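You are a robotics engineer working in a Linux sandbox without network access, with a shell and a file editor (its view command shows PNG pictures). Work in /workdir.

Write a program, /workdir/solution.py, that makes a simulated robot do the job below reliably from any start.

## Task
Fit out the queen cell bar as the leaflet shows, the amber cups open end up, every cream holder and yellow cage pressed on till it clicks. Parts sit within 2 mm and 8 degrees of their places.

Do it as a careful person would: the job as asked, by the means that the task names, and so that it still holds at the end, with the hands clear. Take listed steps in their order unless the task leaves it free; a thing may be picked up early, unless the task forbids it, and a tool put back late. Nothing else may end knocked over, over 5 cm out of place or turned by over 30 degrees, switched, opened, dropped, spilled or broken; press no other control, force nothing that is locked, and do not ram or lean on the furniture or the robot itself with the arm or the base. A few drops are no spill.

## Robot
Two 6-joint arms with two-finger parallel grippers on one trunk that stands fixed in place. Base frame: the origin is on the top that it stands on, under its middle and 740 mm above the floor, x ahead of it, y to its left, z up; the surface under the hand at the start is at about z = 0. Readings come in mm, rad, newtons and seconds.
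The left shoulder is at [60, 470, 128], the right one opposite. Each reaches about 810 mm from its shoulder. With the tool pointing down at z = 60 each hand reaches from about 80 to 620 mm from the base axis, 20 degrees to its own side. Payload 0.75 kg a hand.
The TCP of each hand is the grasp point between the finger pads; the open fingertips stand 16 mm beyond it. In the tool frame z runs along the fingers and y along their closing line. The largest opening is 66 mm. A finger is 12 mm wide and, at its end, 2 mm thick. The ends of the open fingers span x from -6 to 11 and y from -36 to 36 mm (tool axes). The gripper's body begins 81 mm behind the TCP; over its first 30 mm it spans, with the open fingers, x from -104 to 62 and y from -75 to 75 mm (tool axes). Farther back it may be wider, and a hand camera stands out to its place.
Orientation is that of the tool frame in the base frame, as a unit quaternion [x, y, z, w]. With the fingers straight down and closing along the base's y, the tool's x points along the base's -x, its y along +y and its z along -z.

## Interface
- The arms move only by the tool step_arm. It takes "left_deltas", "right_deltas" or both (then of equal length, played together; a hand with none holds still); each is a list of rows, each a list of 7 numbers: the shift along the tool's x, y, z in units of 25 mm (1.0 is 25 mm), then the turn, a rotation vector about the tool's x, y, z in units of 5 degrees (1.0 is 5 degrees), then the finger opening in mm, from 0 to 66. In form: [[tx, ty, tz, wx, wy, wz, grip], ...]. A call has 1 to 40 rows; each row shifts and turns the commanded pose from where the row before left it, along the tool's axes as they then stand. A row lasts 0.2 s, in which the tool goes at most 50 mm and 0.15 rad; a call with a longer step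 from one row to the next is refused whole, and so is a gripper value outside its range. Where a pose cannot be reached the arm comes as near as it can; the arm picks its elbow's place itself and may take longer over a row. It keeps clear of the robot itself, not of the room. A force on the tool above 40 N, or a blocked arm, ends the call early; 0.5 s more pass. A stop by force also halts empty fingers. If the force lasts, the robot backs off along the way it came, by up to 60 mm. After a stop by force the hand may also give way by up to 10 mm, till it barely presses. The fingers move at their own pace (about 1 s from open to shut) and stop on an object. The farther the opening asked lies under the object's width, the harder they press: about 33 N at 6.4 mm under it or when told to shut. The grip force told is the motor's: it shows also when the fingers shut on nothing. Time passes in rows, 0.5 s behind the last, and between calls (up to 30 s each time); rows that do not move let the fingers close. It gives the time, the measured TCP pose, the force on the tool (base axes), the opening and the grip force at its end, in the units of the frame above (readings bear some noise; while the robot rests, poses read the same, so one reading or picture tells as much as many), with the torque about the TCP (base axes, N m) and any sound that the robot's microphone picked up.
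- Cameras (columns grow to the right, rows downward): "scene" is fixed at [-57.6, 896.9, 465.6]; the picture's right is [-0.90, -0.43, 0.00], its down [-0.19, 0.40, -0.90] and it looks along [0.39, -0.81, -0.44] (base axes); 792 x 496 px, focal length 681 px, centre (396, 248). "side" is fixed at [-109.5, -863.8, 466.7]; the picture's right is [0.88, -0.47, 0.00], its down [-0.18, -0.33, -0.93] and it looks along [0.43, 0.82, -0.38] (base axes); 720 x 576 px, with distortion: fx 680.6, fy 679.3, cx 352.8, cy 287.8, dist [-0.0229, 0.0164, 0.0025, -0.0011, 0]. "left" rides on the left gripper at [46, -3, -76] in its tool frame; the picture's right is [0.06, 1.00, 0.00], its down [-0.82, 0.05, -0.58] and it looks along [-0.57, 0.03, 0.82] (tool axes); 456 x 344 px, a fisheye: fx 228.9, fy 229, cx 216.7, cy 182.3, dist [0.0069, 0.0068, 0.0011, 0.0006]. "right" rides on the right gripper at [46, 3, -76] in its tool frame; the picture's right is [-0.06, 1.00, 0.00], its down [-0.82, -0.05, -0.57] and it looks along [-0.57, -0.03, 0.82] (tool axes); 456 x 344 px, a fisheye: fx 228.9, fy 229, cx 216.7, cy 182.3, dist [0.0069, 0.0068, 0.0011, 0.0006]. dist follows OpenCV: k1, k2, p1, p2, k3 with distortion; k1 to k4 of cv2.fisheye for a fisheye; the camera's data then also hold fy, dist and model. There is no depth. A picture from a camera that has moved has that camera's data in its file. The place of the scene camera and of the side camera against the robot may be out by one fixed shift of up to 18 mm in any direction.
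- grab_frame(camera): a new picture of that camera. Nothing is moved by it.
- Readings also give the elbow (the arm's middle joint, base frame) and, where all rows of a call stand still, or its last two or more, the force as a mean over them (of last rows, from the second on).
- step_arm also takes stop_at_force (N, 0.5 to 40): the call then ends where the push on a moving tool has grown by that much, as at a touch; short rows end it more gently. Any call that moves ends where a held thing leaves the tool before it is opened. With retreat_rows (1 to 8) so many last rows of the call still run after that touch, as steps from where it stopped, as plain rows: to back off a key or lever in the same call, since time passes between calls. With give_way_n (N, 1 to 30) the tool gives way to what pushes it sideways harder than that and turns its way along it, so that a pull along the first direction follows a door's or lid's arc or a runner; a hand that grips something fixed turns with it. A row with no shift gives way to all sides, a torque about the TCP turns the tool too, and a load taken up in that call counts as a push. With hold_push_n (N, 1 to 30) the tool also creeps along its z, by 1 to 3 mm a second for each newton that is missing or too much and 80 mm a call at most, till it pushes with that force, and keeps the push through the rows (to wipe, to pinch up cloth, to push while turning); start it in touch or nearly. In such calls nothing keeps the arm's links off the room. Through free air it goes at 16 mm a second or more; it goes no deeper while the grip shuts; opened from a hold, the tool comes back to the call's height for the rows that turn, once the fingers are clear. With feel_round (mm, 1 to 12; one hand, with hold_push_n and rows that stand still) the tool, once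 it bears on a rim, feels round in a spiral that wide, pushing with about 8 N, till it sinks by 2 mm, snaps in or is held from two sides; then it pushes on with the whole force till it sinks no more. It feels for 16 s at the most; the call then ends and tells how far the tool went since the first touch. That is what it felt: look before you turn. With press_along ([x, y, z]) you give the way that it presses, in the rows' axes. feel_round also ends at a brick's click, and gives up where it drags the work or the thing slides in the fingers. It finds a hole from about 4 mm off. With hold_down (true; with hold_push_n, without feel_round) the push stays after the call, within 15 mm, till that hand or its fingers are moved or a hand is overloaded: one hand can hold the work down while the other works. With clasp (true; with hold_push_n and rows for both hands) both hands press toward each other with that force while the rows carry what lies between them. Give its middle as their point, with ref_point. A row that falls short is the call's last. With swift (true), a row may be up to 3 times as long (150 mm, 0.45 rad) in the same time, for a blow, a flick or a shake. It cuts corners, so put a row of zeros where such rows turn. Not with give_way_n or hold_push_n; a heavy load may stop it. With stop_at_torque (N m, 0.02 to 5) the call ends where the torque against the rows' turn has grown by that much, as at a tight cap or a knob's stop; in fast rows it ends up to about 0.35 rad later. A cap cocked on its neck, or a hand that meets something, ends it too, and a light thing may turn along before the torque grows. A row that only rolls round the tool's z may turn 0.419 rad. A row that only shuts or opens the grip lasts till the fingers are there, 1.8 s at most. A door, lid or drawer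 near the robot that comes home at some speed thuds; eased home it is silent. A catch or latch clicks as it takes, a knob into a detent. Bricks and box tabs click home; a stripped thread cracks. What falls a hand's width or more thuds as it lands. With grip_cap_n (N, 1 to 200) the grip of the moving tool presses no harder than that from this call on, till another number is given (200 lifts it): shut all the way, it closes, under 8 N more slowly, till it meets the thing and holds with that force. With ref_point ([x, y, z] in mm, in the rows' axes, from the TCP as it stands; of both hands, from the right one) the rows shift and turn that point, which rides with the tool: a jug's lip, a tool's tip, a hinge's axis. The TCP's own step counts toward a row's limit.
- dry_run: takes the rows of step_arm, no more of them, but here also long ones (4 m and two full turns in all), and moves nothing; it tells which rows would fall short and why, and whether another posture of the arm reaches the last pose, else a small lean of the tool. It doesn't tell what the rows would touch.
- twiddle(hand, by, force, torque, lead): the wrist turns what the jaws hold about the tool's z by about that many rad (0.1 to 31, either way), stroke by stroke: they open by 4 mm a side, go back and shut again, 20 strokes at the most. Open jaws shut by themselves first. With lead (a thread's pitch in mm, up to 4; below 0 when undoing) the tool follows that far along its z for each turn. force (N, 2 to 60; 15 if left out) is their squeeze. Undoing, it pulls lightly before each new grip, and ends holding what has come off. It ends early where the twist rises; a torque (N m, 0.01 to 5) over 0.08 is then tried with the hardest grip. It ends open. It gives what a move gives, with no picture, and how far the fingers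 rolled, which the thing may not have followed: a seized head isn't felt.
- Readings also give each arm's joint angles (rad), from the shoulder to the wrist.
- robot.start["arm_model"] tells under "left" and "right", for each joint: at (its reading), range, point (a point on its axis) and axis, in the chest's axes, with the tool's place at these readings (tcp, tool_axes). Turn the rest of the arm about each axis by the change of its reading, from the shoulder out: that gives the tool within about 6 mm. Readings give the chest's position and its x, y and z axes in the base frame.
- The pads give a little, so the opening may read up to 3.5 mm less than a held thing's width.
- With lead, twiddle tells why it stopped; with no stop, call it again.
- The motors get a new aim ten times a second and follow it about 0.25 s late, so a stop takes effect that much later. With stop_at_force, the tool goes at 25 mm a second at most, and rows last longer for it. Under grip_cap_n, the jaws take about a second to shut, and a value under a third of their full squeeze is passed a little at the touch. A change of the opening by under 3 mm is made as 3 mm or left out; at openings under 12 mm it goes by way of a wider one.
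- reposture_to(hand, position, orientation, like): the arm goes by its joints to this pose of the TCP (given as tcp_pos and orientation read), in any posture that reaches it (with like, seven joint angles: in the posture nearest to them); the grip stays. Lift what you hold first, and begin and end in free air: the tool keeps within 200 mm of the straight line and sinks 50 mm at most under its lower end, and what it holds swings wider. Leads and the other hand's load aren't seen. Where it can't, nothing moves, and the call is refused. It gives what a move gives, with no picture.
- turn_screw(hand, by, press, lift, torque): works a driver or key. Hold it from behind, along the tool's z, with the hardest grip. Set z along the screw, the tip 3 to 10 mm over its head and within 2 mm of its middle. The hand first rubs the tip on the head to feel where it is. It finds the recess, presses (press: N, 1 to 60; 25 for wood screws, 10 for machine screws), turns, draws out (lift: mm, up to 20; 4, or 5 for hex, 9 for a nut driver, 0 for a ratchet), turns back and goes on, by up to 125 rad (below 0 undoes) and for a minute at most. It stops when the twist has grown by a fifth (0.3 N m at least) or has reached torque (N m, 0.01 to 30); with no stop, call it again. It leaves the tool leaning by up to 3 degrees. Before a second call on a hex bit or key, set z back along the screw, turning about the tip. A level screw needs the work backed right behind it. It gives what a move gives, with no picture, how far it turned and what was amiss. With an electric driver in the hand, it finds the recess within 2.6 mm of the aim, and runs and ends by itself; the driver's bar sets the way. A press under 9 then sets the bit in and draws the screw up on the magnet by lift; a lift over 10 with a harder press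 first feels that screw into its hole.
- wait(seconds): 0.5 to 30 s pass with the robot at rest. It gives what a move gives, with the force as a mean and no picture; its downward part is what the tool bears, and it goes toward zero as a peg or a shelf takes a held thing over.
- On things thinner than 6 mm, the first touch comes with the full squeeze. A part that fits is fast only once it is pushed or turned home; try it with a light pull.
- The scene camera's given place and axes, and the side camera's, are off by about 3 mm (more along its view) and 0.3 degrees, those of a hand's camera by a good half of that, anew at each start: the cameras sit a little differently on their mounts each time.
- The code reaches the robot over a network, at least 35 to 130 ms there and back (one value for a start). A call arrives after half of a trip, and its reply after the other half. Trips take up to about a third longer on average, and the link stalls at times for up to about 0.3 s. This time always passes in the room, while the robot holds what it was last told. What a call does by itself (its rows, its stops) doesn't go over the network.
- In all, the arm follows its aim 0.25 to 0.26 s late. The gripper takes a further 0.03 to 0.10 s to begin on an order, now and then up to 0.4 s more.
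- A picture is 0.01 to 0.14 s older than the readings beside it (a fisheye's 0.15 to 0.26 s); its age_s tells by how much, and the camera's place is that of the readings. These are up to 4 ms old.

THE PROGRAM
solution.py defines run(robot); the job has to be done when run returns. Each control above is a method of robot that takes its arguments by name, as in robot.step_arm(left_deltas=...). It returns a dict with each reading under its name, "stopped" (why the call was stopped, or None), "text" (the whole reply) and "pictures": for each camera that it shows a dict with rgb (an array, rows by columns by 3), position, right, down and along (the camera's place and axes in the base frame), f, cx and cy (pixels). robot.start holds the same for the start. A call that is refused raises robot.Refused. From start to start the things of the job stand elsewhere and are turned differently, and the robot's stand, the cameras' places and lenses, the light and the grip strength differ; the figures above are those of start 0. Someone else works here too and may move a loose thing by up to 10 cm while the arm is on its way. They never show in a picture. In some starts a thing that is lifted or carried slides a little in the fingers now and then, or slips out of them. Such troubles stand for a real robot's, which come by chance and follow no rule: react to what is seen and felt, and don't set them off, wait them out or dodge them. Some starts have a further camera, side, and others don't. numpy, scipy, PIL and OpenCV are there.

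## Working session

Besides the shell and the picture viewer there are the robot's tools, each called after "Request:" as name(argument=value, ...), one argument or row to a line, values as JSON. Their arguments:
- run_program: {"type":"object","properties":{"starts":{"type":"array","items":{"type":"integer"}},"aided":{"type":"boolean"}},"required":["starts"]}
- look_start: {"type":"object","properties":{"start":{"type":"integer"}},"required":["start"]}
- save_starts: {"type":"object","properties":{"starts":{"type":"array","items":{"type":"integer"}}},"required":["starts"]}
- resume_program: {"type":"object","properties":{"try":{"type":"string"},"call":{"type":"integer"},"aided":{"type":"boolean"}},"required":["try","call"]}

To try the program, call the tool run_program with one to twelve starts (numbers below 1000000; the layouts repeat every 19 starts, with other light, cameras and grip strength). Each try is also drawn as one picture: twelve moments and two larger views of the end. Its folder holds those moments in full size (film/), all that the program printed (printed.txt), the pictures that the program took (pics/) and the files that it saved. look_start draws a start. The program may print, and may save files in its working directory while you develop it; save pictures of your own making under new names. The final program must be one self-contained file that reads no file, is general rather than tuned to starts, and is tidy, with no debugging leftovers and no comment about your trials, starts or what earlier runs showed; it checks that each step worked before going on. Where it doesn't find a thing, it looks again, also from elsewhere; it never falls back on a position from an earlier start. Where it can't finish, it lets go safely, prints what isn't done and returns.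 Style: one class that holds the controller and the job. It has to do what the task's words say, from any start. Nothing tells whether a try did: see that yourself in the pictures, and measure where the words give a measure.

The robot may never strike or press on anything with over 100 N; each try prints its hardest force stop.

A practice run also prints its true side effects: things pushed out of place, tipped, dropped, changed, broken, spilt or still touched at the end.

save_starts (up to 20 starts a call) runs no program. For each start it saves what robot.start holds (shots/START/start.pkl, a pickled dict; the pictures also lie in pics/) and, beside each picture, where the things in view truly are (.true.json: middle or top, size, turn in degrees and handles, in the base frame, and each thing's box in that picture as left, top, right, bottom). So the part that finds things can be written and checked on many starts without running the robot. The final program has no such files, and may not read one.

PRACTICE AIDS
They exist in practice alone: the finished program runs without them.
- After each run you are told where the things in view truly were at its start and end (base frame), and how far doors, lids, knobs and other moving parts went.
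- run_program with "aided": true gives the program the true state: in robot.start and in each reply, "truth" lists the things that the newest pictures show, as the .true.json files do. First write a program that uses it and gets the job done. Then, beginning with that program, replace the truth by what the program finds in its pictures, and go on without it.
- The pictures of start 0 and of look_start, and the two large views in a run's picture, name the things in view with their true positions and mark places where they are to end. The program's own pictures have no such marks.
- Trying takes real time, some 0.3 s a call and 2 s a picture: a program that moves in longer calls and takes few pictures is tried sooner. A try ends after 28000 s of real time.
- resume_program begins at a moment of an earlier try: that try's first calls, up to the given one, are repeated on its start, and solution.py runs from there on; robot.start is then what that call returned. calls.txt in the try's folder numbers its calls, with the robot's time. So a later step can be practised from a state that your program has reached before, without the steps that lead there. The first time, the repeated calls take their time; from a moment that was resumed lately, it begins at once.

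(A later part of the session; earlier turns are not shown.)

```bash
cd /workdir && cat src/90_job*; cat simarm.py e14.py
```

```text
    # ------------------------------------------------------------------ the job

    def open_sockets(self, kind):
        return [socket for socket in self.sockets if len(socket.stack) == KINDS.index(kind)]

    def worth(self, part):
        """A part's promise, halved for each setback at its place."""
        return part.promise / 2 ** sum(miss.kind == part.kind and apart(miss.centre, part.centre) < 20 for miss in self.misses)

    def survey(self, views, margin=2.0, guesses=()):
        """Finds anew what stands on the table: of each kind, as many parts as are still loose."""
        for view in views:
            self.place_view(view)
        self.seek_fixtures(views, margin)
        known = [part for part in self.parts if part.known]
        found = [part for part in self.seek_parts(views) if not any(
            each.kind == part.kind and apart(each.centre, part.centre) < 8 + min(each.centre[2], 34) for each in known)]
        self.parts = []
        for part in sorted([*known, *found, *guesses], key=lambda part: -self.worth(part) - part.known):
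            if sum(each.kind == part.kind for each in self.parts) < sum(part.kind not in socket.stack for socket in self.sockets):
                self.parts.append(part)

    def prepare(self, shift):
        """Finds the jig and calibrates both arms on it."""
        self.get_ready()
        views = self.overview(shift)
        self.jig, self.jig_sightings = self.seek_jig(views), []
        if self.jig is None:
            raise Setback("the jig was not found")
        self.seek_table(views)
        self.survey(views, margin=15.0)
        for arm in reversed(self.arms.values()):
            if not self.calibrate_arm(arm):
                raise Setback(f"the {arm.hand} arm could not be calibrated")
        self.calibrated = True

    def take_stock(self, kind, shift):
        """Checks the cups that stand open, and looks for the loose parts; some may hide on the jig."""
        for socket in self.open_sockets("cage"):
            self.confirm(socket)
        origin, axes = self.jig_frame(self.jig)
        self.survey(self.overview(shift), guesses=[likely_part(kind, origin + axes @ [0, y, PLATE_TOP], UP, 0.06, doubt=25.0)
                                                   for y in range(-125, 126, 50)])

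    def move_one(self, part):
        """Takes a part to a socket, or to a spot from which it can get there."""
        arms, sockets = list(self.arms.values()), self.open_sockets(part.kind)
        part = self.examine(part, arms)
        for socket in sockets:
            if part.kind == "cup" and part.axis[2] == 1 and np.linalg.norm(part.centre - self.seat(socket, "cup")) < 5 \
                    and not any(miss.kind == "cup" and apart(miss.centre, part.centre) < 5 for miss in self.misses):
                self.misses.append(self.parts.pop())
                socket.stack.append(part.kind)
                return self.confirm(socket)
        grasp, landing = self.choose_move(part, sockets, arms)
        if grasp.arm is not part.seen_by:
            part = self.examine(part, [grasp.arm])
            grasp, landing = self.choose_move(part, sockets, [grasp.arm])
        self.note("move", grasp.arm, part, (grasp, landing))
        self.pick(part, grasp)
        if landing.socket:
            return self.put_on(grasp.arm, landing)
        return self.set_down(grasp.arm, landing, part.lift if apart(landing.target, part.centre) < 150 else 0.0)

    def put_aside(self, arm):
        """Sets the held part down on the table, standing or lying as is easiest."""
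        part, boxes = self.as_set_down(arm.held, *self.pose(arm)), self.obstacles()
        spots = self.spots(part, self.sockets)
        for tilt in sorted((0, 90, -90, 180), key=lambda tilt: abs(wrap(lean_of(arm.held) - tilt + 10))):
            landing = self.spot_landing(arm, arm.held, tilt, spots, boxes)
            if landing:
                return self.set_down(arm, landing, 0.0)
        raise Setback(f"no spot was found for the {part.kind}")

    def recover(self):
        """Frees the hands after a setback. A part that has left the fingers is looked for under them."""
        for arm in self.arms.values():
            if arm.parked:
                continue
            if arm.held and not self.holds_something(arm):
                place, axes = self.pose(arm)
                below = (place + axes @ arm.held.centre) * [1, 1, 0]
                if distances(below[None], np.array(self.jig_boxes(JIG_BOXES)))[0] < 10:
                    self.parts.append(likely_part(arm.held.kind, below + (PLATE_TOP + 12) * UP, UP, 2.0, doubt=25.0, known=True))
                arm.held = None
            if not arm.held:
                self.set_grip(arm, max(self.opening(arm), 30))
            if self.pose(arm)[0][2] < 150:
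                with contextlib.suppress(Setback):
                    self.rise(arm, 45)
            self.reposture(arm, arm.q)
            if arm.held:
                self.put_aside(arm)

    def work(self):
        """Fits all holders, then all cups, then all cages, looking over the table anew for each kind and after a setback."""
        surveyed, setbacks = None, 0
        for _ in range(MOST_ROUNDS):
            kind, part = next(filter(self.open_sockets, KINDS), None), None
            if kind is None:
                return
            try:
                shift = OVERVIEW_SHIFTS[setbacks % len(OVERVIEW_SHIFTS)]
                if setbacks:
                    self.recover()
                if not self.calibrated:
                    self.prepare(shift)
                elif surveyed != kind:
                    self.take_stock(kind, shift)
                    surveyed = kind
                else:
                    part = max((part for part in self.parts if part.kind == kind), key=self.worth, default=None)
                    if part is None:
                        raise Setback(f"no {kind} is to be seen")
                    self.move_one(part)
                    setbacks = 0
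            except (Setback, self.robot.Refused) as setback:
                print(f"Looking again: {setback}.")
                surveyed, setbacks = None, setbacks + 1
                self.misses += [part] if part else []

    def finish(self):
        """Lets go of what is held, takes the hands clear and tells what is not done."""
        for step in [self.recover] * 3 * any(arm.held or arm.grip == 0 for arm in self.arms.values()) + [
                functools.partial(self.park, arm) for arm in self.arms.values()]:
            with contextlib.suppress(Setback, self.robot.Refused):
                step()
        for kind in KINDS:
            missing = sum(kind not in socket.stack for socket in self.sockets)
            if missing:
                print(f"Not done: {missing} of the {kind}s could not be fitted.")


def run(robot):
    job = QueenCellBar(robot)
    try:
        job.work()
    finally:
        job.finish()
# a rough stand-in for the arm in free air: friction bands + noise on the aim that is redrawn along the path
from devlib import *
from scipy.spatial.transform import Rotation
START=pickle.load(open('/workdir/shots/0/start.pkl','rb'))
class Sim:
    Refused=RuntimeError
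    def __init__(s,M,seed):
        s.M=M; s.rng=np.random.default_rng(seed); s.start=dict(START); s.J=M.QueenCellBar(Fake(START)); s.calls=0; s.trace=[]
    def put(s,hand,q):
        J=s.J; s.arm=J.arms[hand]; s.hand=hand; s.q=q.copy(); r=s.rng
        s.factor=np.array([1.05,1.05,1.1,1.1,1.4,1.2])*np.exp(r.normal(0,0.12,6))
        s.b=r.normal(0,1,6)*np.array([0.4,3,2.5,1.5,1.2,1.2])*1e-3
        s.pose=J.chain(s.arm,q+J.sag(s.arm,q))[:2]; s.n=r.normal(size=6)
    def reply(s):
        p,a=s.J.chain(s.arm,s.q)[:2]; r=dict(START); h=s.hand
        r[h+'_tcp_pos']=p.round(1); r[h+'_orientation']=Rotation.from_matrix(a).as_quat().round(3); r[h+'_joint angles']=np.insert(s.q,2,0).round(3)
        r['text']=''; r['stopped']=None; return r
    def step_arm(s,**k):
        M=s.M; s.calls+=1
        for row in k[s.hand+'_deltas']:
            sag=s.J.sag(s.arm,s.q); s.slack=s.factor*s.J.slack(s.arm,s.q)
            for _ in range(2):
                p,a=s.pose; dp=np.array(row[:3])*12.5; dr=np.radians(np.array(row[3:6])*2.5)
                s.pose=p+a@dp if _==0 else p+a0@dp, a@M.turn(dr); a0=a
                c=np.exp(-(np.linalg.norm(dp)+100*np.linalg.norm(dr))/3.0)
                s.n=c*s.n+np.sqrt(1-c*c)*s.rng.normal(size=6)
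                aim=s.J.posture(s.arm,s.pose[0]+0.42*s.n[:3],M.turn(2.6e-3*s.n[3:])@s.pose[1])
                if aim is not None: s.q=np.clip(s.q,aim-sag-s.b-s.slack,aim-sag-s.b+s.slack)
                s.trace.append(s.q.copy())
        return s.reply()
def make(M,seed,hand,q):
    S=Sim(M,seed); S.put(hand,q)
    class T(M.QueenCellBar):
        def note(s,*a): pass
    J=T(S); arm=J.arms[hand]; arm.command=q+J.sag(arm,q); J.take(S.reply()); return S,J,arm
if __name__=='__main__':
    M=load(); np.set_printoptions(precision=1)
    for p in range(4):
        e=pickle.load(open(f'runs/029_start28/exp.pkl','rb'))[p]; C=e['S'][:,:6]; outs=[]
        for seed in range(4):
            S,J,arm=make(M,seed,e['hand'],C[0]-e['sag']); X=[]
            for c in C: J.send(arm,[c]); X.append(np.r_[c,arm.q])
            X=np.array(X)*1e3; outs.append(np.r_[np.diff(X[:,:6]-X[:,6:],axis=0).std(0),(X[:,:6]-X[:,6:]).std(0)])
        real=[pickle.load(open(f'runs/029_start{s}/exp.pkl','rb'))[p]['S']*1e3 for s in (28,31,38)]
        print(p,'sim ',np.mean(outs,0)); print('  real',np.mean([np.r_[np.diff(X[:,:6]-X[:,6:12],axis=0).std(0),(X[:,:6]-X[:,6:12]).std(0)] for X in real],0))
from e11 import *
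turn_of=M.turn_of
P=dict(gain=0.5,stride=2.0,gate=1.2,tol=0.6,centre=1,full=0,zg=1.0,hover=4.5,n0=2,shrink=1.0,fine=2.0)
def state(J,arm,goal,tip):
    here,here_axes,points,joint_axes=J.chain(arm,arm.q+J.joint_errors(arm,arm.q)); point=here+here_axes@tip
    return goal-point,np.cross(joint_axes,point-points).T,joint_axes.T
def step(J,arm,error,rates,turns,down):
    m=np.zeros(6); m[[1,3,4]]=np.linalg.solve(rates[:,[1,3,4]],np.r_[P['gain']*error[:2],0 if P['full'] else -down])
    if P['full']: m+=np.linalg.solve(np.r_[rates,turns],[0,0,-down,0,0,0])
    cmd=arm.command+m
    if down: cmd[1]+=P['zg']*(J.slack(arm,arm.q)[1]-arm.play[1])
    J.send(arm,[cmd])
def new(J,arm,place,axes,foot,entry):
    goal=place+axes@foot
    J.glide(arm,place+(entry+P['hover'])*UP,axes,step=5)
    keep=np.array([0,1,P['full'],0,0,0])
    if P['centre']: J.send(arm,[arm.command-arm.play*(1-keep)-arm.bias*(1-P['shrink'])*(1-keep)])
    for k in range(10):
        e,r,t=state(J,arm,goal,foot)
        if np.linalg.norm(e[:2])<P['tol'] and k>=P['n0']: break
        step(J,arm,e,r,t,0)
    for k in range(60):
        e,r,t=state(J,arm,goal,foot)
        if e[2]>0: break
        step(J,arm,e,r,t,(P['fine'] if -e[2]<8.5 else P['stride'])*(np.linalg.norm(e[:2])<P['gate']))
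def job(ch):
    import io,contextlib
    P.update(ch); b=io.StringIO()
    with contextlib.redirect_stdout(b): print(ch); bench(new,n=N,cases=[CASES[i] for i in (0,1,3,5)])
    return b.getvalue()
N=int(sys.argv[2]) if len(sys.argv)>2 else 40
if __name__=='__main__':
    import multiprocessing as mp
    with mp.Pool(2,maxtasksperchild=1) as p:
        for o in p.imap(job,eval(sys.argv[1])): print(o,end='')
```

```bash
cd /workdir && cat e11.py dev.py mk.py ed.py rep.sh t33.py t35.py
```

```text
from simarm import *
import itertools, types
M=load(); UP=M.UP
CASES=[('right',(250,-226),0,0,63),('right',(260,0),180,0,63),('left',(300,75),180,0,63),('left',(280,-10),180,0,63),('left',(270,-40),180,15,22),('left',(250,-75),160,15,22)]
def old(J,arm,place,axes,foot,entry):
    for attempt in range(5):
        here,ha=J.pose(arm); gap=here+ha@foot-place-axes@foot
        if np.linalg.norm(gap[:2])<0.6 and gap[2]<entry+6 and attempt: break
        J.glide(arm,place+(entry+3.5)*UP,axes,step=5); J.settle(arm,place+(entry+3.5)*UP,axes,foot)
    J.glide(arm,place+7.5*UP,axes,step=2); J.settle(arm,place+7*UP,axes,foot,0.5,1.5,tries=4)
    bias=arm.bias.copy(); goal=place+axes@foot
    for k in range(20):
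        here,ha=J.pose(arm); point=here+ha@foot
        if point[2]<goal[2]+1: break
        q=J.solve(arm,np.r_[goal[:2],point[2]-1.5]-axes@foot,axes)
        J.send(arm,[q+J.sag(arm,q)+bias+0.7*J.slack(arm,q)*np.clip((q-arm.q)/1e-3,-1,1)+[0,0.003*k,0,0,0,0]],rest=2)
def bench(ctl,n=30,cases=CASES):
    for hand,xy,h,p,L in cases:
        out=[]
        for seed in range(n):
            J0=M.QueenCellBar(Fake(START)); S,J,arm=make(M,seed,hand,J0.arms[hand].home)
            axes=M.tool_axes(h,p); foot=axes.T@(-UP)*L; goal=np.r_[xy,45.0 if L>40 else 45.5]; place=goal-axes@foot; entry=13 if L>40 else 5
            q=J.solve(arm,place+30*UP+np.r_[S.rng.normal(0,2,2),0],axes)
            J.send(arm,[J.aim_for(arm,q,q-arm.q)]*2); S.trace=[]; S.calls=0
            try: ctl(J,arm,place,axes,foot,entry)
            except M.Setback as e: continue
            T=[J.pose(arm,q) for q in S.trace]; E=np.array([a+b@foot-goal for a,b in T]); r=np.hypot(E[:,0],E[:,1])
            low=E[:,2]<entry; k=np.argmax(E[:,2]<4.7) if (E[:,2]<4.7).any() else len(E)-1
            out.append((r[:k+1][low[:k+1]].max() if low[:k+1].any() else 0,r[k],r[k:].max(),np.degrees(np.linalg.norm(M.turn_of(T[k][1]@axes.T))),S.calls,E[-1,2]))
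        o=np.array(out); print('%-5s'%hand,xy,h,'e%.2f'%(q[2]-arm.crank),'n',len(o),'exc mean %.1f max %.1f | at rim rms %.2f >1.5: %2.0f%% max %.1f | after %.1f max %.1f | tilt %.1f max %.1f calls %.0f zend %.1f+-%.1f'%(o[:,0].mean(),o[:,0].max(),np.sqrt((o[:,1]**2).mean()),100*(o[:,1]>1.5).mean(),o[:,1].max(),o[:,2].mean(),o[:,2].max(),o[:,3].mean(),o[:,3].max(),o[:,4].mean(),o[:,5].mean(),o[:,5].std()))
if __name__=='__main__': bench(old)


# ---------------- dev helpers
import pickle, time, sys, traceback, builtins, copy
np.set_printoptions(precision=1,suppress=True,linewidth=200)
_out=open('out.txt','w')
def print(*a,**k): builtins.print(*a,**k,file=_out,flush=True)
KN={'cream cup holder':'holder','amber cell cup':'cup','yellow roller cage':'cage'}
class Spy:
    def __init__(s,robot):
        s.r=robot; s.start=robot.start
        if 'arm_model' not in s.start: s.start={**pickle.load(open('/workdir/shots/0/start.pkl','rb')),**s.start}
        s.Refused=robot.Refused; s.n=0; s.truth=robot.start.get('truth') or []; s.t=0
    def __getattr__(s,name):
        f=getattr(s.r,name)
        def g(**k):
            rep=f(**k); s.n+=1
            if name=='grab_frame' and 'truth' in rep: s.truth=rep['truth']
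            if 't' in rep: s.t=rep['t']
            for l in rep['text'].split('\n'):
                if not l.startswith(('left','right','chest','t:','taken','picture','truth','stops so')) and name!='grab_frame': print('      >>',s.n,l)
            return rep
        return g
class Dev(QueenCellBar):
    def __init__(s,robot):
        super().__init__(Spy(robot)); s.views=[]; s.snaps={}; s.presses=[]; s.biases=[np.zeros(6)]
    def look(s,arm,*a,**k):
        v=super().look(arm,*a,**k); v.index=len(s.views)
        s.views.append(dict(hand=arm.hand,q=v.q,image=cv2.imencode('.png',v.image.astype(np.uint8))[1],opening=v.opening,call=s.robot.n,truth=s.robot.truth,
                            cal=arm.calibration.copy(),jig=None if s.jig is None else s.jig.copy(),tag=sys._getframe(1).f_code.co_name,
                            held=copy.deepcopy(arm.held),stacks=[list(k.stack) for k in s.sockets],notes=[]))
        return v
    def dump(s):
        pickle.dump(dict(views=s.views,start={k:v for k,v in s.robot.start.items()},snaps=s.snaps,fixtures=s.fixtures,
            lens={h:vars(a.lens) for h,a in s.arms.items() if a.lens},cal={h:a.calibration for h,a in s.arms.items()},jig=s.jig),open('log.pkl','wb'))
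    def snap(s):
        s.snaps[s.robot.n]=pickle.dumps({k:v for k,v in vars(s).items() if k not in ('robot','views','snaps','jig_sightings')})
    def true(s,kind,c):
        T=[t for t in s.robot.truth if KN.get(t['name'])==kind]
        if not T: return ''
        t=min(T,key=lambda t:np.linalg.norm(np.array(t['centre'])-c))
        return 'T%s t%d d%s'%(np.array(t['centre']).astype(int),t['tilt'],c-t['centre'])
    def diagnose(s,arm):
        print('DIAG',s.lw,'force',s.reply[arm.hand+'_ft_force'],s.reply[arm.hand+'_moment'],'q',s.reply[arm.hand+'_joint angles'],'cmd',arm.command.round(3).tolist(),'bias',arm.bias.round(3).tolist())
        print('DIAG',s.robot.r.dry_run(**{arm.hand+'_deltas':[[0,0,0.2,0,0,0,arm.grip]]})['text'][:400])
        for c in ('scene','side'):
            try: cv2.imwrite('diag_%d_%s.png'%(s.robot.n,c),np.asarray(s.robot.r.grab_frame(camera=c)['pictures'][c]['rgb'])[...,::-1])
            except Exception: pass
    def head(s): return '[%d v%d]'%(s.robot.n,len(s.views)-1)
    def move_one(s,part):
        print('\n#',s.head(),'t=%.0f'%s.robot.t,part.kind,part.centre,'%.2f'%part.promise); super().move_one(part)
    def release(s,arm,*a):
        if not arm.held: print(s.head(),'missed op',s.opening(arm),s.lw)
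        super().release(arm,*a)
    def survey(s,views,*a,**k):
        s.nsurv=getattr(s,'nsurv',0)+1
        if s.nsurv>14: raise RuntimeError('too many surveys')
        super().survey(views,*a,**k); print(s.head(),'survey',list(s.fixtures),' '.join('%s%d,%d(%.2f)'%(p.kind[:2],*p.centre[:2],p.promise) for p in s.parts))
    def calibrate_arm(s,arm):
        n=len(s.jig_sightings); ok=super().calibrate_arm(arm)
        print(s.head(),'cal',arm.hand,np.degrees(arm.calibration[:6]),arm.calibration[6:10]*1e3,arm.calibration[10:13],np.degrees(arm.calibration[13:]),np.array([f.misfit for f in s.jig_sightings[n:]]).round().astype(int),s.jig*[1,1,57.3]); return ok
    def identify(s,views,part):
        f=super().identify(views,part); s.views[-1]['notes'].append(('fit',copy.deepcopy(f)))
        print(s.head(),'ident',views[0].arm.hand,f.centre,'tilt %.0f az %.0f sc %.0f lead %.0f'%(angle_between(f.axis,UP),bearing(f.axis),f.score,f.lead),s.true(f.kind,f.centre)); return f
    def note(s,what,arm,a,b):
        h=s.head()
        if what not in ('press','bias') and s.presses: print('   press',' '.join(s.presses)); s.presses=[]
        if what=='move':
            g,l=b; print(h,'move',arm.hand,'lift %.1f'%a.lift,'h%.0f p%.0f op%d c%.1f lean %.0f ->'%(bearing(g.axes[:,1])-90,np.degrees(np.arctan2(-g.axes[2,0],-g.axes[2,2])),g.opening,g.cost,lean_of(g.held)),
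                'S%d'%l.socket.y if l.socket else l.target[:2],'h%d tilt %d c%.1f'%(l.heading,l.tilt,l.cost))
        elif what=='pregrasp':
            s.views[-1]['notes'].append(('fit',copy.deepcopy(b))); print(h,'pregrasp shift',b.centre-a.centre-a.lift*UP,'sc %.0f'%(b.score),s.true(b.kind,b.centre))
        elif what=='held':
            s.views[-1]['notes'].append(('fit',copy.deepcopy(b)))
            print(h,'held',arm.held.centre,'d',arm.held.centre-a.centre,'lean %.1f/%.1f op %.1f sc %.0f'%(lean_of(arm.held),lean_of(a),s.opening(arm),b.score),s.sw,s.true(b.kind,b.centre),getattr(s,'lw','')); s.lw=''
        elif what=='jig':
            if b is None: print(h,'jig NOFIT')
            else: s.jn='n%d sh%.2f'%(b.count,b.share)
        elif what=='gap': print(h,'   gap',b,'seat',a,getattr(s,'jn','')); s.jn=''
        elif what=='press': s.presses.append('%d:%.1f,%.1f,%.1f/%.0f%s'%(a,*b,s.reply[arm.hand+'_ft_force'][2],'!' if 'heard' in s.reply['text'] else ''))
        elif what=='down': print(h,'down',b.centre,b.axis,s.lw); s.lw=''
        elif what=='seated': print(h,'SEATED',b,a.y,s.true(b,s.seat(a,b)))
        elif what=='lower':
            s.lw='lw%s'%a
            if np.linalg.norm(a)>5: s.diagnose(arm)
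        elif what=='bias':
            s.biases.append(np.abs(a))
            if np.abs(a).max()>0.022 or b>12: print(h,'BIAS',(a*1e3).round(),'off %.0f'%b)
        elif what=='swing': s.sw='sw%.0f/%.0f'%(a,b.score)
        elif what=='sits':
            c,b=b; s.views[-1]['notes'].append(('fit',copy.deepcopy(b))); print(h,'sits',a,b.centre-c,'t%.0f sc %.0f'%(angle_between(b.axis,UP),b.score),s.true(b.kind,c))
        else: print(h,what,a,b)
RESUME=None
def run(robot):
    d=Dev(robot); t0=time.time()
    try:
        if RESUME:
            L=pickle.load(open(f'/workdir/runs/{RESUME[0]}/log.pkl','rb')); vars(d).update(pickle.loads(L['snaps'][RESUME[1]])); d.robot.n=RESUME[1]; d.calibrated=True
        d.work(); d.finish()
    except Exception: print(traceback.format_exc())
    finally:
        print('END calls',d.robot.n,'views',len(d.views),'t %.0f'%d.robot.t,'real %.0f cpu %.0f'%(time.time()-t0,time.process_time()),[len(k.stack) for k in d.sockets],'maxbias',(np.max(d.biases,0)*1e3).round(),'rss',__import__('resource').getrusage(0).ru_maxrss//1024); d.dump()
import sys
from devlib import source
d=open('/workdir/dev.py').read()
if len(sys.argv)>2: d=d.replace('RESUME=None',f'RESUME=({sys.argv[1]!r},{sys.argv[2]})')
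s=source()
if '\ndef run(robot)' in s: s=s[:s.index('\ndef run(robot)')]
open('/workdir/solution.py','w').write(s+d)
def sub(f,a,b,n=1):
    f=f if '/' in f or f.endswith('dev.py') else __import__('glob').glob(f'/workdir/src/{f}*')[0]
    s=open(f).read(); assert s.count(a)==n,(f,a,s.count(a)); open(f,'w').write(s.replace(a,b))
def between(f,a,b,new):
    f=f if '/' in f or f.endswith('dev.py') else __import__('glob').glob(f'/workdir/src/{f}*')[0]
    s=open(f).read(); assert s.count(a)==1,(f,a,s.count(a)); i=s.index(a); j=len(s) if b is None else s.index(b,i+1)
    open(f,'w').write(s[:i]+new+s[j:])
#!/bin/bash
for d in /workdir/runs/$1_start*; do echo "== $(basename $d)"; grep -E "Looking|END|Traceback|Error|does not sit|>>|missed|not done|Not done" $d/out.txt | grep -v "heard: snap" | cut -c1-170 | uniq -c | head -${2:-14}; done
import glob,re,sys,numpy as np
run=sys.argv[1]; want=sys.argv[2]
for f in sorted(glob.glob(f'runs/{run}_start*/out.txt')):
    kind=None; mv=''
    L=open(f).read().split('\n')
    for i,l in enumerate(L):
        m=re.match(r'# \[.*\] t=\d+ (\w+)',l)
        if m: kind=m.group(1)
        if ' move ' in l: mv=l.split(' move ')[1]; mv=mv.split()[0][0]+' '+mv.split('lean ')[1]
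        if l.startswith('   press') and kind==want:
            nxt=[x for x in L[i:i+5] if 'sits' in x]
            print(f.split('start')[1][:2],mv,l[9:],'|',' '.join(x.split('sits')[1].split(' T[')[0] for x in nxt))
# for each run: each cup's last truth near the jig, and whether a cage was on it then
from devlib import *
import re
for d in sorted(glob.glob(f'runs/{sys.argv[1]}_start*')):
    L=pickle.load(open(f'{d}/log.pkl','rb')); jig=L['jig']
    if jig is None: continue
    out=[]
    for k,y in enumerate((-75,-25,25,75)):
        xy=jig[:2]+y*np.array([-np.sin(jig[2]),np.cos(jig[2])]); last=None
        for i,v in enumerate(L['views']):
            for t in v['truth']:
                if 'amber' in t['name'] and np.linalg.norm(np.array(t['centre'][:2])-xy)<18 and 45<t['centre'][2]<58: last=(t['centre'][2],t['tilt'],len(v['stacks'][k]))
        out.append('z%d t%d s%d'%last if last else '-')
    print(os.path.basename(d),out)
```

```bash
cd /workdir && cat src/40_plan* src/70_choose*
```

```text
    # ------------------------------------------------------------------ keeping clear

    @staticmethod
    def stand_boxes(arm):
        return [box(arm.shoulder * [1, 1, 0], np.eye(3), half) for half in ([100, 100, 15], [62, 62, 165])]

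    def robot_boxes(self):
        """Boxes round the robot's middle post and the stands of its arms."""
        post = [box([0, 0, 0], np.eye(3), [48, 48, 55]), box([0, 0, 70], np.eye(3), [33, 33, 60]),
                box([-75, 0, 330], about(EY, -20), [22, 22, 220])]
        return post + [each for arm in self.arms.values() for each in self.stand_boxes(arm)]

    def jig_boxes(self, blocks, margin=0.0):
        origin, axes = self.jig_frame(self.jig)
        return [box(origin + axes @ [0, y, top / 2], axes, np.array([half_x, half_y, top / 2]) + margin)
                for y, half_x, half_y, _, top in blocks]

    def obstacles(self, leave_out=None):
        """Boxes round all that stands on the table, but for one part or socket."""
        boxes = self.robot_boxes() + [each for fixture in self.fixtures.values() for each in fixture]
        if self.jig is not None:
            boxes += self.jig_boxes(self.jig_blocks(leave_out))
        for part in self.parts:
            if part is not leave_out and part.doubt < 10:
                shape = SHAPES[part.kind]
                half = np.array([shape.radius, shape.radius, shape.half]) + part.doubt
                boxes.append(box(part.centre, frame_of(part.axis), half))
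        return np.array(boxes)

    def jig_blocks(self, leave_out=None):
        """The jig's boxes, with those round its clamp screws and round what stands on each socket."""
        blocks = [*JIG_BOXES, *([y, 28, 8, 0, PLATE_TOP + 7] for y in JIG_BOXES[6:, 0])]
        return blocks + [block for socket in self.sockets if socket is not leave_out for block in self.stack_blocks(socket)]

    @staticmethod
    def stack_blocks(socket):
        shapes = [SHAPES[kind] for kind in socket.stack]
        return [[socket.y, 7, 7, PLATE_TOP, PLATE_TOP + 7]] + [
            [socket.y, shape.radius, shape.radius, PLATE_TOP, PLATE_TOP + shape.seat + shape.half] for shape in shapes]

    def levels(self, points):
        """The height of the table, board or jig under each point."""
        boxes = np.array(self.jig_boxes(self.jig_blocks()) + [self.fixtures[kind][0] for kind in BOARDS if kind in self.fixtures])
        local = np.matmul(points - boxes[:, None, :3], boxes[:, 3:12].reshape(-1, 3, 3))
        return ((np.abs(local) < boxes[:, None, 12:])[..., :2].all(-1) * 2 * boxes[:, None, 14]).max(0)

    def clearance(self, arm, q, boxes, opening, load=None):
        """The least distance of the arm, its hand and its load from the table and the boxes; none if it meets itself."""
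        place, axes, joints, _ = self.chain(arm, q + self.joint_errors(arm, q))
        hull = hand_hull(opening)
        if load:
            hull = np.r_[hull, np.insert(outline_of(load), 3, 1.0, axis=1)]
        hand = place + hull[:, :3] @ axes.T
        shoulder, elbow, wrist = joints[1], joints[2], joints[4]
        points = np.r_[hand, np.linspace(elbow, wrist, 9), np.linspace(wrist, place - 150 * axes[:, 2], 3)]
        radii = np.r_[hull[:, 3], np.full(12, 45.0)]
        room = np.minimum(points[:, 2], distances(points, boxes)) - radii
        links = np.array([box((a + b) / 2, frame_of(b - a), [20, 20, np.linalg.norm(b - a) / 2 - 30])
                          for a, b in ((shoulder, elbow), (elbow, wrist))])
        return room.min() if distances(hand[hull[:, 2] > -120], links).min() > 0 else -50.0

    def strain(self, arm, q):
        """A cost for joints near their limits, a straight wrist or elbow, and a rolled forearm."""
        margin = min((q - arm.limits[:, 0]).min(), (arm.limits[:, 1] - q).min())
        wrist, elbow = q[4], q[2] - arm.crank
        if margin < 0.06 or wrist < 0.25 or elbow < 0.2:
            return np.inf
        return 12 * (max(0.25 - margin, 0) + max(0.5 - wrist, 0) + max(0.5 - elbow, 0)) + 0.6 * abs(q[3])

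    def stance(self, arm, place, axes, boxes, opening, rise=APPROACH, least=0.5):
        """The posture, with its cost, in which the arm can go down to a pose from just above it; or None."""
        q = self.solve(arm, place, axes)
        above = self.solve(arm, place + rise * UP, axes) if rise and q is not None else q
        if above is None or np.abs(above - q).max() > 0.7:
            return None
        cost = max(self.strain(arm, q), self.strain(arm, above))
        rooms = []
        for each in [q, above] if rise else [q]:
            rooms.append(self.clearance(arm, each, boxes, opening) if cost < np.inf else -np.inf)
            if rooms[-1] < least:
                return None
        cost += max(4 - rooms[0], 0) * 0.5 + max(15 - rooms[-1], 0) * 0.1 + 0.15 * np.abs(q - arm.q).sum()
        cost += 0.2 * max(42 - distances(place + BODY_HULL[:, :3] @ axes.T, np.array(self.stand_boxes(arm))).min(), 0)
        cost += 12 * sum(np.abs(q - snag).max() < 0.4 for snag in arm.snags)
        return Record(cost=cost, arm=arm, q=q, above=above, place=place, axes=axes, rise=rise)

    def route(self, arm, goal):
        """The corners of a clear way through the joints' space to these readings, as low as may be."""
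        boxes, ends = self.obstacles(), [arm.q, goal]
        opening = round(max(arm.grip, self.opening(arm)))
        rooms = np.array([self.clearance(arm, q, boxes, opening, arm.held) for q in ends])
        places = np.array([self.chain(arm, q)[0] for q in ends])

        def is_clear(start, end):
            for q in self.between(arm, start, end, step=14.0):
                need = rooms - 2 + 0.08 * np.linalg.norm(places - self.chain(arm, q)[0], axis=1)
                if self.clearance(arm, q, boxes, opening, arm.held) < min(12.0, *need):
                    return False
            return True

        if is_clear(*ends):
            return [goal]
        corners = ends
        for detour in DETOURS[1:]:
            exits = [np.clip(q + detour, *(arm.limits + [0.05, -0.05]).T) for q in ends]
            usable = [is_clear(*leg) for leg in zip(ends, exits)]
            corners = [new if use else old for new, use, old in zip(exits, usable, corners)]
            if any(usable) and is_clear(*corners):
                return [corner for corner, end in zip(corners, ends) if corner is not end] + [goal]
        raise self.snag(arm, goal, "no clear way was found")

    def travel(self, arm, goal):
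        """Takes the arm through free air to these readings, the other arm being out of the way."""
        other = self.arms[HANDS[1 - HANDS.index(arm.hand)]]
        if not other.parked and goal is not arm.home:
            self.park(other)
        arm.parked = False
        for _ in range(2):
            corners = self.route(arm, goal)
            commands = [self.aim_for(arm, q, q - before) for before, q in zip([arm.q] + corners, corners)]
            self.send(arm, np.repeat(commands, 2, axis=0))
            self.note("bias", arm, arm.bias, np.linalg.norm(self.pose(arm)[0] - self.pose(arm, goal)[0]))
            if np.abs(arm.bias).max() < MOST_BIAS:
                return
            self.reposture(arm, arm.q)
        raise self.snag(arm, goal, "the arm fell short of its goal")

    def park(self, arm):
        self.travel(arm, arm.home)
        arm.parked = True

    def vantages(self, arms, target, ranges, pitches, lean=12.0):
        """Postures from which a camera sees a point above its fingers, lean degrees off the tool's axis."""
        boxes, found = self.obstacles(), []
        sight = about(EY, -lean) @ UP
        for arm, distance, pitch, heading in itertools.product(arms, ranges, pitches, HEADINGS):
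            axes = tool_axes(heading, pitch)
            place = target - axes @ (self.mount(arm)[0] + sight * distance)
            stance = self.stance(arm, place, axes, boxes, round(arm.grip), rise=0, least=12)
            if stance:
                stance.sight, stance.distance, stance.pitch = axes @ sight, distance, pitch
                found.append(stance)
        return found

    # ------------------------------------------------------------------ choosing a move

    @staticmethod
    def holds(part, axes, pitch):
        """Places of the tool at which the fingertips lie beside a part, the best first."""
        shape, sine = SHAPES[part.kind], np.sin(np.radians(pitch))
        if abs(part.axis[2]) > 0.7:
            tip = FINGERTIP - TIP_HALF_WIDTH * sine * EX
            return [part.centre + along * part.axis * np.sign(part.axis[2]) - axes @ tip for along in shape.holds[0]]
        return [part.centre + along * part.axis + (TIP_HALF_WIDTH * abs(sine) - depth) * UP - axes @ FINGERTIP
                for depth in (min(shape.radius - 1.2, 9), shape.radius * 0.4) for along in shape.holds[1]]

    def grasps(self, part, arms):
        """The ways to take hold of a part: for each arm and each attitude of the part in the hand, the best."""
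        shape, boxes, best = SHAPES[part.kind], self.obstacles(part), {}
        top = part.centre[2] + reach_down(part.kind, part.axis)
        for arm, heading, pitch in itertools.product(arms, bearing(part.axis) + HEADINGS, PITCHES):
            axes = tool_axes(heading, pitch)
            skew = abs(axes[:, 1] @ part.axis)
            if skew > (0.45 if abs(part.axis[2]) > 0.7 else 0.1):
                continue
            for (rank, place), room in itertools.product(enumerate(self.holds(part, axes, pitch)), (16, 9)):
                grasp = self.stance(arm, place, axes, boxes, shape.width + room, top - (place + axes @ FINGERTIP)[2] + 22)
                if grasp:
                    grasp.opening, grasp.held = shape.width + room, self.as_held(part, place, axes)
                    grasp.cost += 0.7 * rank + 0.3 * (16 - room) + 0.03 * abs(pitch) + 10 * skew + arm.parked
                    key = arm.hand, round(lean_of(grasp.held) / 8)
                    best[key] = min(best.get(key, grasp), grasp, key=lambda each: each.cost)
                    break
        return list(best.values())

    @staticmethod
    def as_held(part, place, axes):
        """A part's pose in the frame of a tool whose fingers have shut on it."""
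        return Record(kind=part.kind, centre=(part.centre - place) @ axes * [1, 0, 1], axis=unit(part.axis @ axes * [1, 0, 1]))

    @staticmethod
    def as_set_down(held, place, axes):
        """Where a part comes to rest when a tool in this pose lets it go just over the table."""
        axis = axes @ held.axis
        axis = unit(axis * ([0, 0, 1] if abs(axis[2]) > 0.7 else [1, 1, 0]))
        centre = np.r_[(place + axes @ held.centre)[:2], reach_down(held.kind, axis)]
        return likely_part(held.kind, centre, axis, 1.0, doubt=4.0, known=True)

    @staticmethod
    def setting_pose(held, target, heading, tilt, on_socket):
        """The tool's pose that brings a held part, at this tilt, to its seat or just over a spot on the table."""
        axes = tool_axes(heading, lean_of(held) - tilt)
        place = target - axes @ held.centre
        if not on_socket:
            tips = FINGERTIP + np.outer((-1, 1), TIP_HALF_WIDTH * EX)
            place[2] = target[2] + max(0.7 - (outline_of(held) @ axes[2]).min(), 2.0 - (tips @ axes[2]).min())
        return place, axes

    def landing(self, arm, held, target, tilt, boxes, socket=None):
        """The best posture in which to put a held part on a socket or a spot; or None."""
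        shape, found = SHAPES[held.kind], []
        opening = shape.width + (13 if socket else 18)
        rise = APPROACH if socket else max(APPROACH, shape.half + 15)
        for heading in HEADINGS:
            stance = self.stance(arm, *self.setting_pose(held, target, heading, tilt, bool(socket)), boxes, opening, rise)
            if stance:
                stance.target, stance.heading, stance.tilt, stance.socket, stance.opening = target, heading, tilt, socket, opening
                if socket:
                    stance.cost += 2 * abs(np.sin(np.radians(heading) - self.jig[2]))
                else:
                    stance.cost += self.regrasp_cost(self.as_set_down(held, stance.place, stance.axes), boxes)
                found.append(stance)
        return min(found, key=lambda stance: stance.cost, default=None)

    def regrasp_cost(self, part, boxes):
        """The cost of the grasp that a part asks for next: from above if it stands, aslant if it lies."""
        for heading, pitch in ((0, 0), (60, 0), (-60, 0)) if part.axis[2] else ((bearing(part.axis), 35),):
            axes = tool_axes(heading, pitch)
            place, opening = self.holds(part, axes, pitch)[0], SHAPES[part.kind].width + 16
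            stances = [self.stance(arm, place, axes, boxes, opening) for arm in self.arms.values()]
            if any(stances):
                return min(stance.cost for stance in stances if stance)
        return 15.0

    def socket_landing(self, arm, held, sockets):
        landings = [self.landing(arm, held, self.seat(socket, held.kind), 0, self.obstacles(socket), socket) for socket in sockets]
        return min(filter(None, landings), key=lambda landing: landing.cost, default=None)

    def spots(self, part, sockets):
        """Free spots on the table, each with a cost for the way there and for the way on to a socket."""
        shape, boxes = SHAPES[part.kind], self.obstacles(part)
        upright = Record(kind=part.kind, centre=FINGERTIP + shape.holds[0][0] * UP, axis=-UP)
        fitters = [arm for arm in self.arms.values() if self.socket_landing(arm, upright, sockets)] or self.arms.values()
        points = np.insert(PLAN_GRID[::9, ::9][ndimage.minimum_filter(self.table, 41)[::9, ::9] > 0], 2, 0.0, axis=1)
        rooms = np.minimum(distances(points + 10 * UP, boxes), distances(points + 90 * UP, boxes) - 60)
        found = []
        for point, room in zip(points, rooms):
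            if room > 30 and point[0] > 100:
                strains = [12 + np.linalg.norm(point - arm.shoulder) / 100 if q is None else min(self.strain(arm, q), 17)
                           for arm in fitters for q in [self.solve(arm, point + 80 * UP, tool_axes(0, 0))]]
                way = np.linalg.norm(point - part.centre) + 0.5 * np.linalg.norm(point[:2] - self.jig[:2])
                found.append(Record(point=point, cost=min(strains) + way / 120 + max(60 - room, 0) / 15))
        return sorted(found, key=lambda spot: spot.cost)

    def spot_landing(self, arm, held, tilt, spots, boxes):
        found = []
        for spot in [spot for spot in spots if np.linalg.norm(spot.point - arm.shoulder) < 720][:70]:
            landing = self.landing(arm, held, spot.point, tilt, boxes)
            if landing:
                landing.cost += spot.cost
                found.append(landing)
            if len(found) == 6:
                break
        return min(found, key=lambda landing: landing.cost, default=None)

    def choose_move(self, part, sockets, arms):
        """A grasp and a landing: on a socket if that can be, else on the table, so that the part is nearer to it."""
        options, shape = [], SHAPES[part.kind]
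        stands_true = part.axis[2] == 1 and part.centre[2] - shape.half < 25
        for grasp in self.grasps(part, arms):
            lean = lean_of(grasp.held)
            off = abs(lean - shape.pitch[0])
            if off < 17:
                options.append((grasp.cost + shape.pitch[1] * off + 25 * (not stands_true), grasp, None))
            for (rest, detour), aslant in itertools.product(RESTS, {-shape.slant, 0, shape.slant}):
                if PITCH_LIMITS[0] <= wrap(lean - rest - aslant) <= PITCH_LIMITS[1]:
                    options.append((grasp.cost + detour + 0.15 * abs(aslant), grasp, rest + aslant))
        best, spots = (np.inf, None, None), None
        for cost, grasp, tilt in sorted(options, key=lambda option: option[0]):
            if cost + (0 if tilt is None else 2) > best[0]:
                continue
            if tilt is None:
                landing = self.socket_landing(grasp.arm, grasp.held, sockets)
            else:
                spots = self.spots(part, sockets) if spots is None else spots
                landing = self.spot_landing(grasp.arm, grasp.held, tilt, spots, self.obstacles(part))
            if landing and cost + landing.cost < best[0]:
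                best = (cost + landing.cost, grasp, landing)
        if best[1] is None:
            raise Setback(f"no way was found to move a {part.kind}")
        return best[1:]
```

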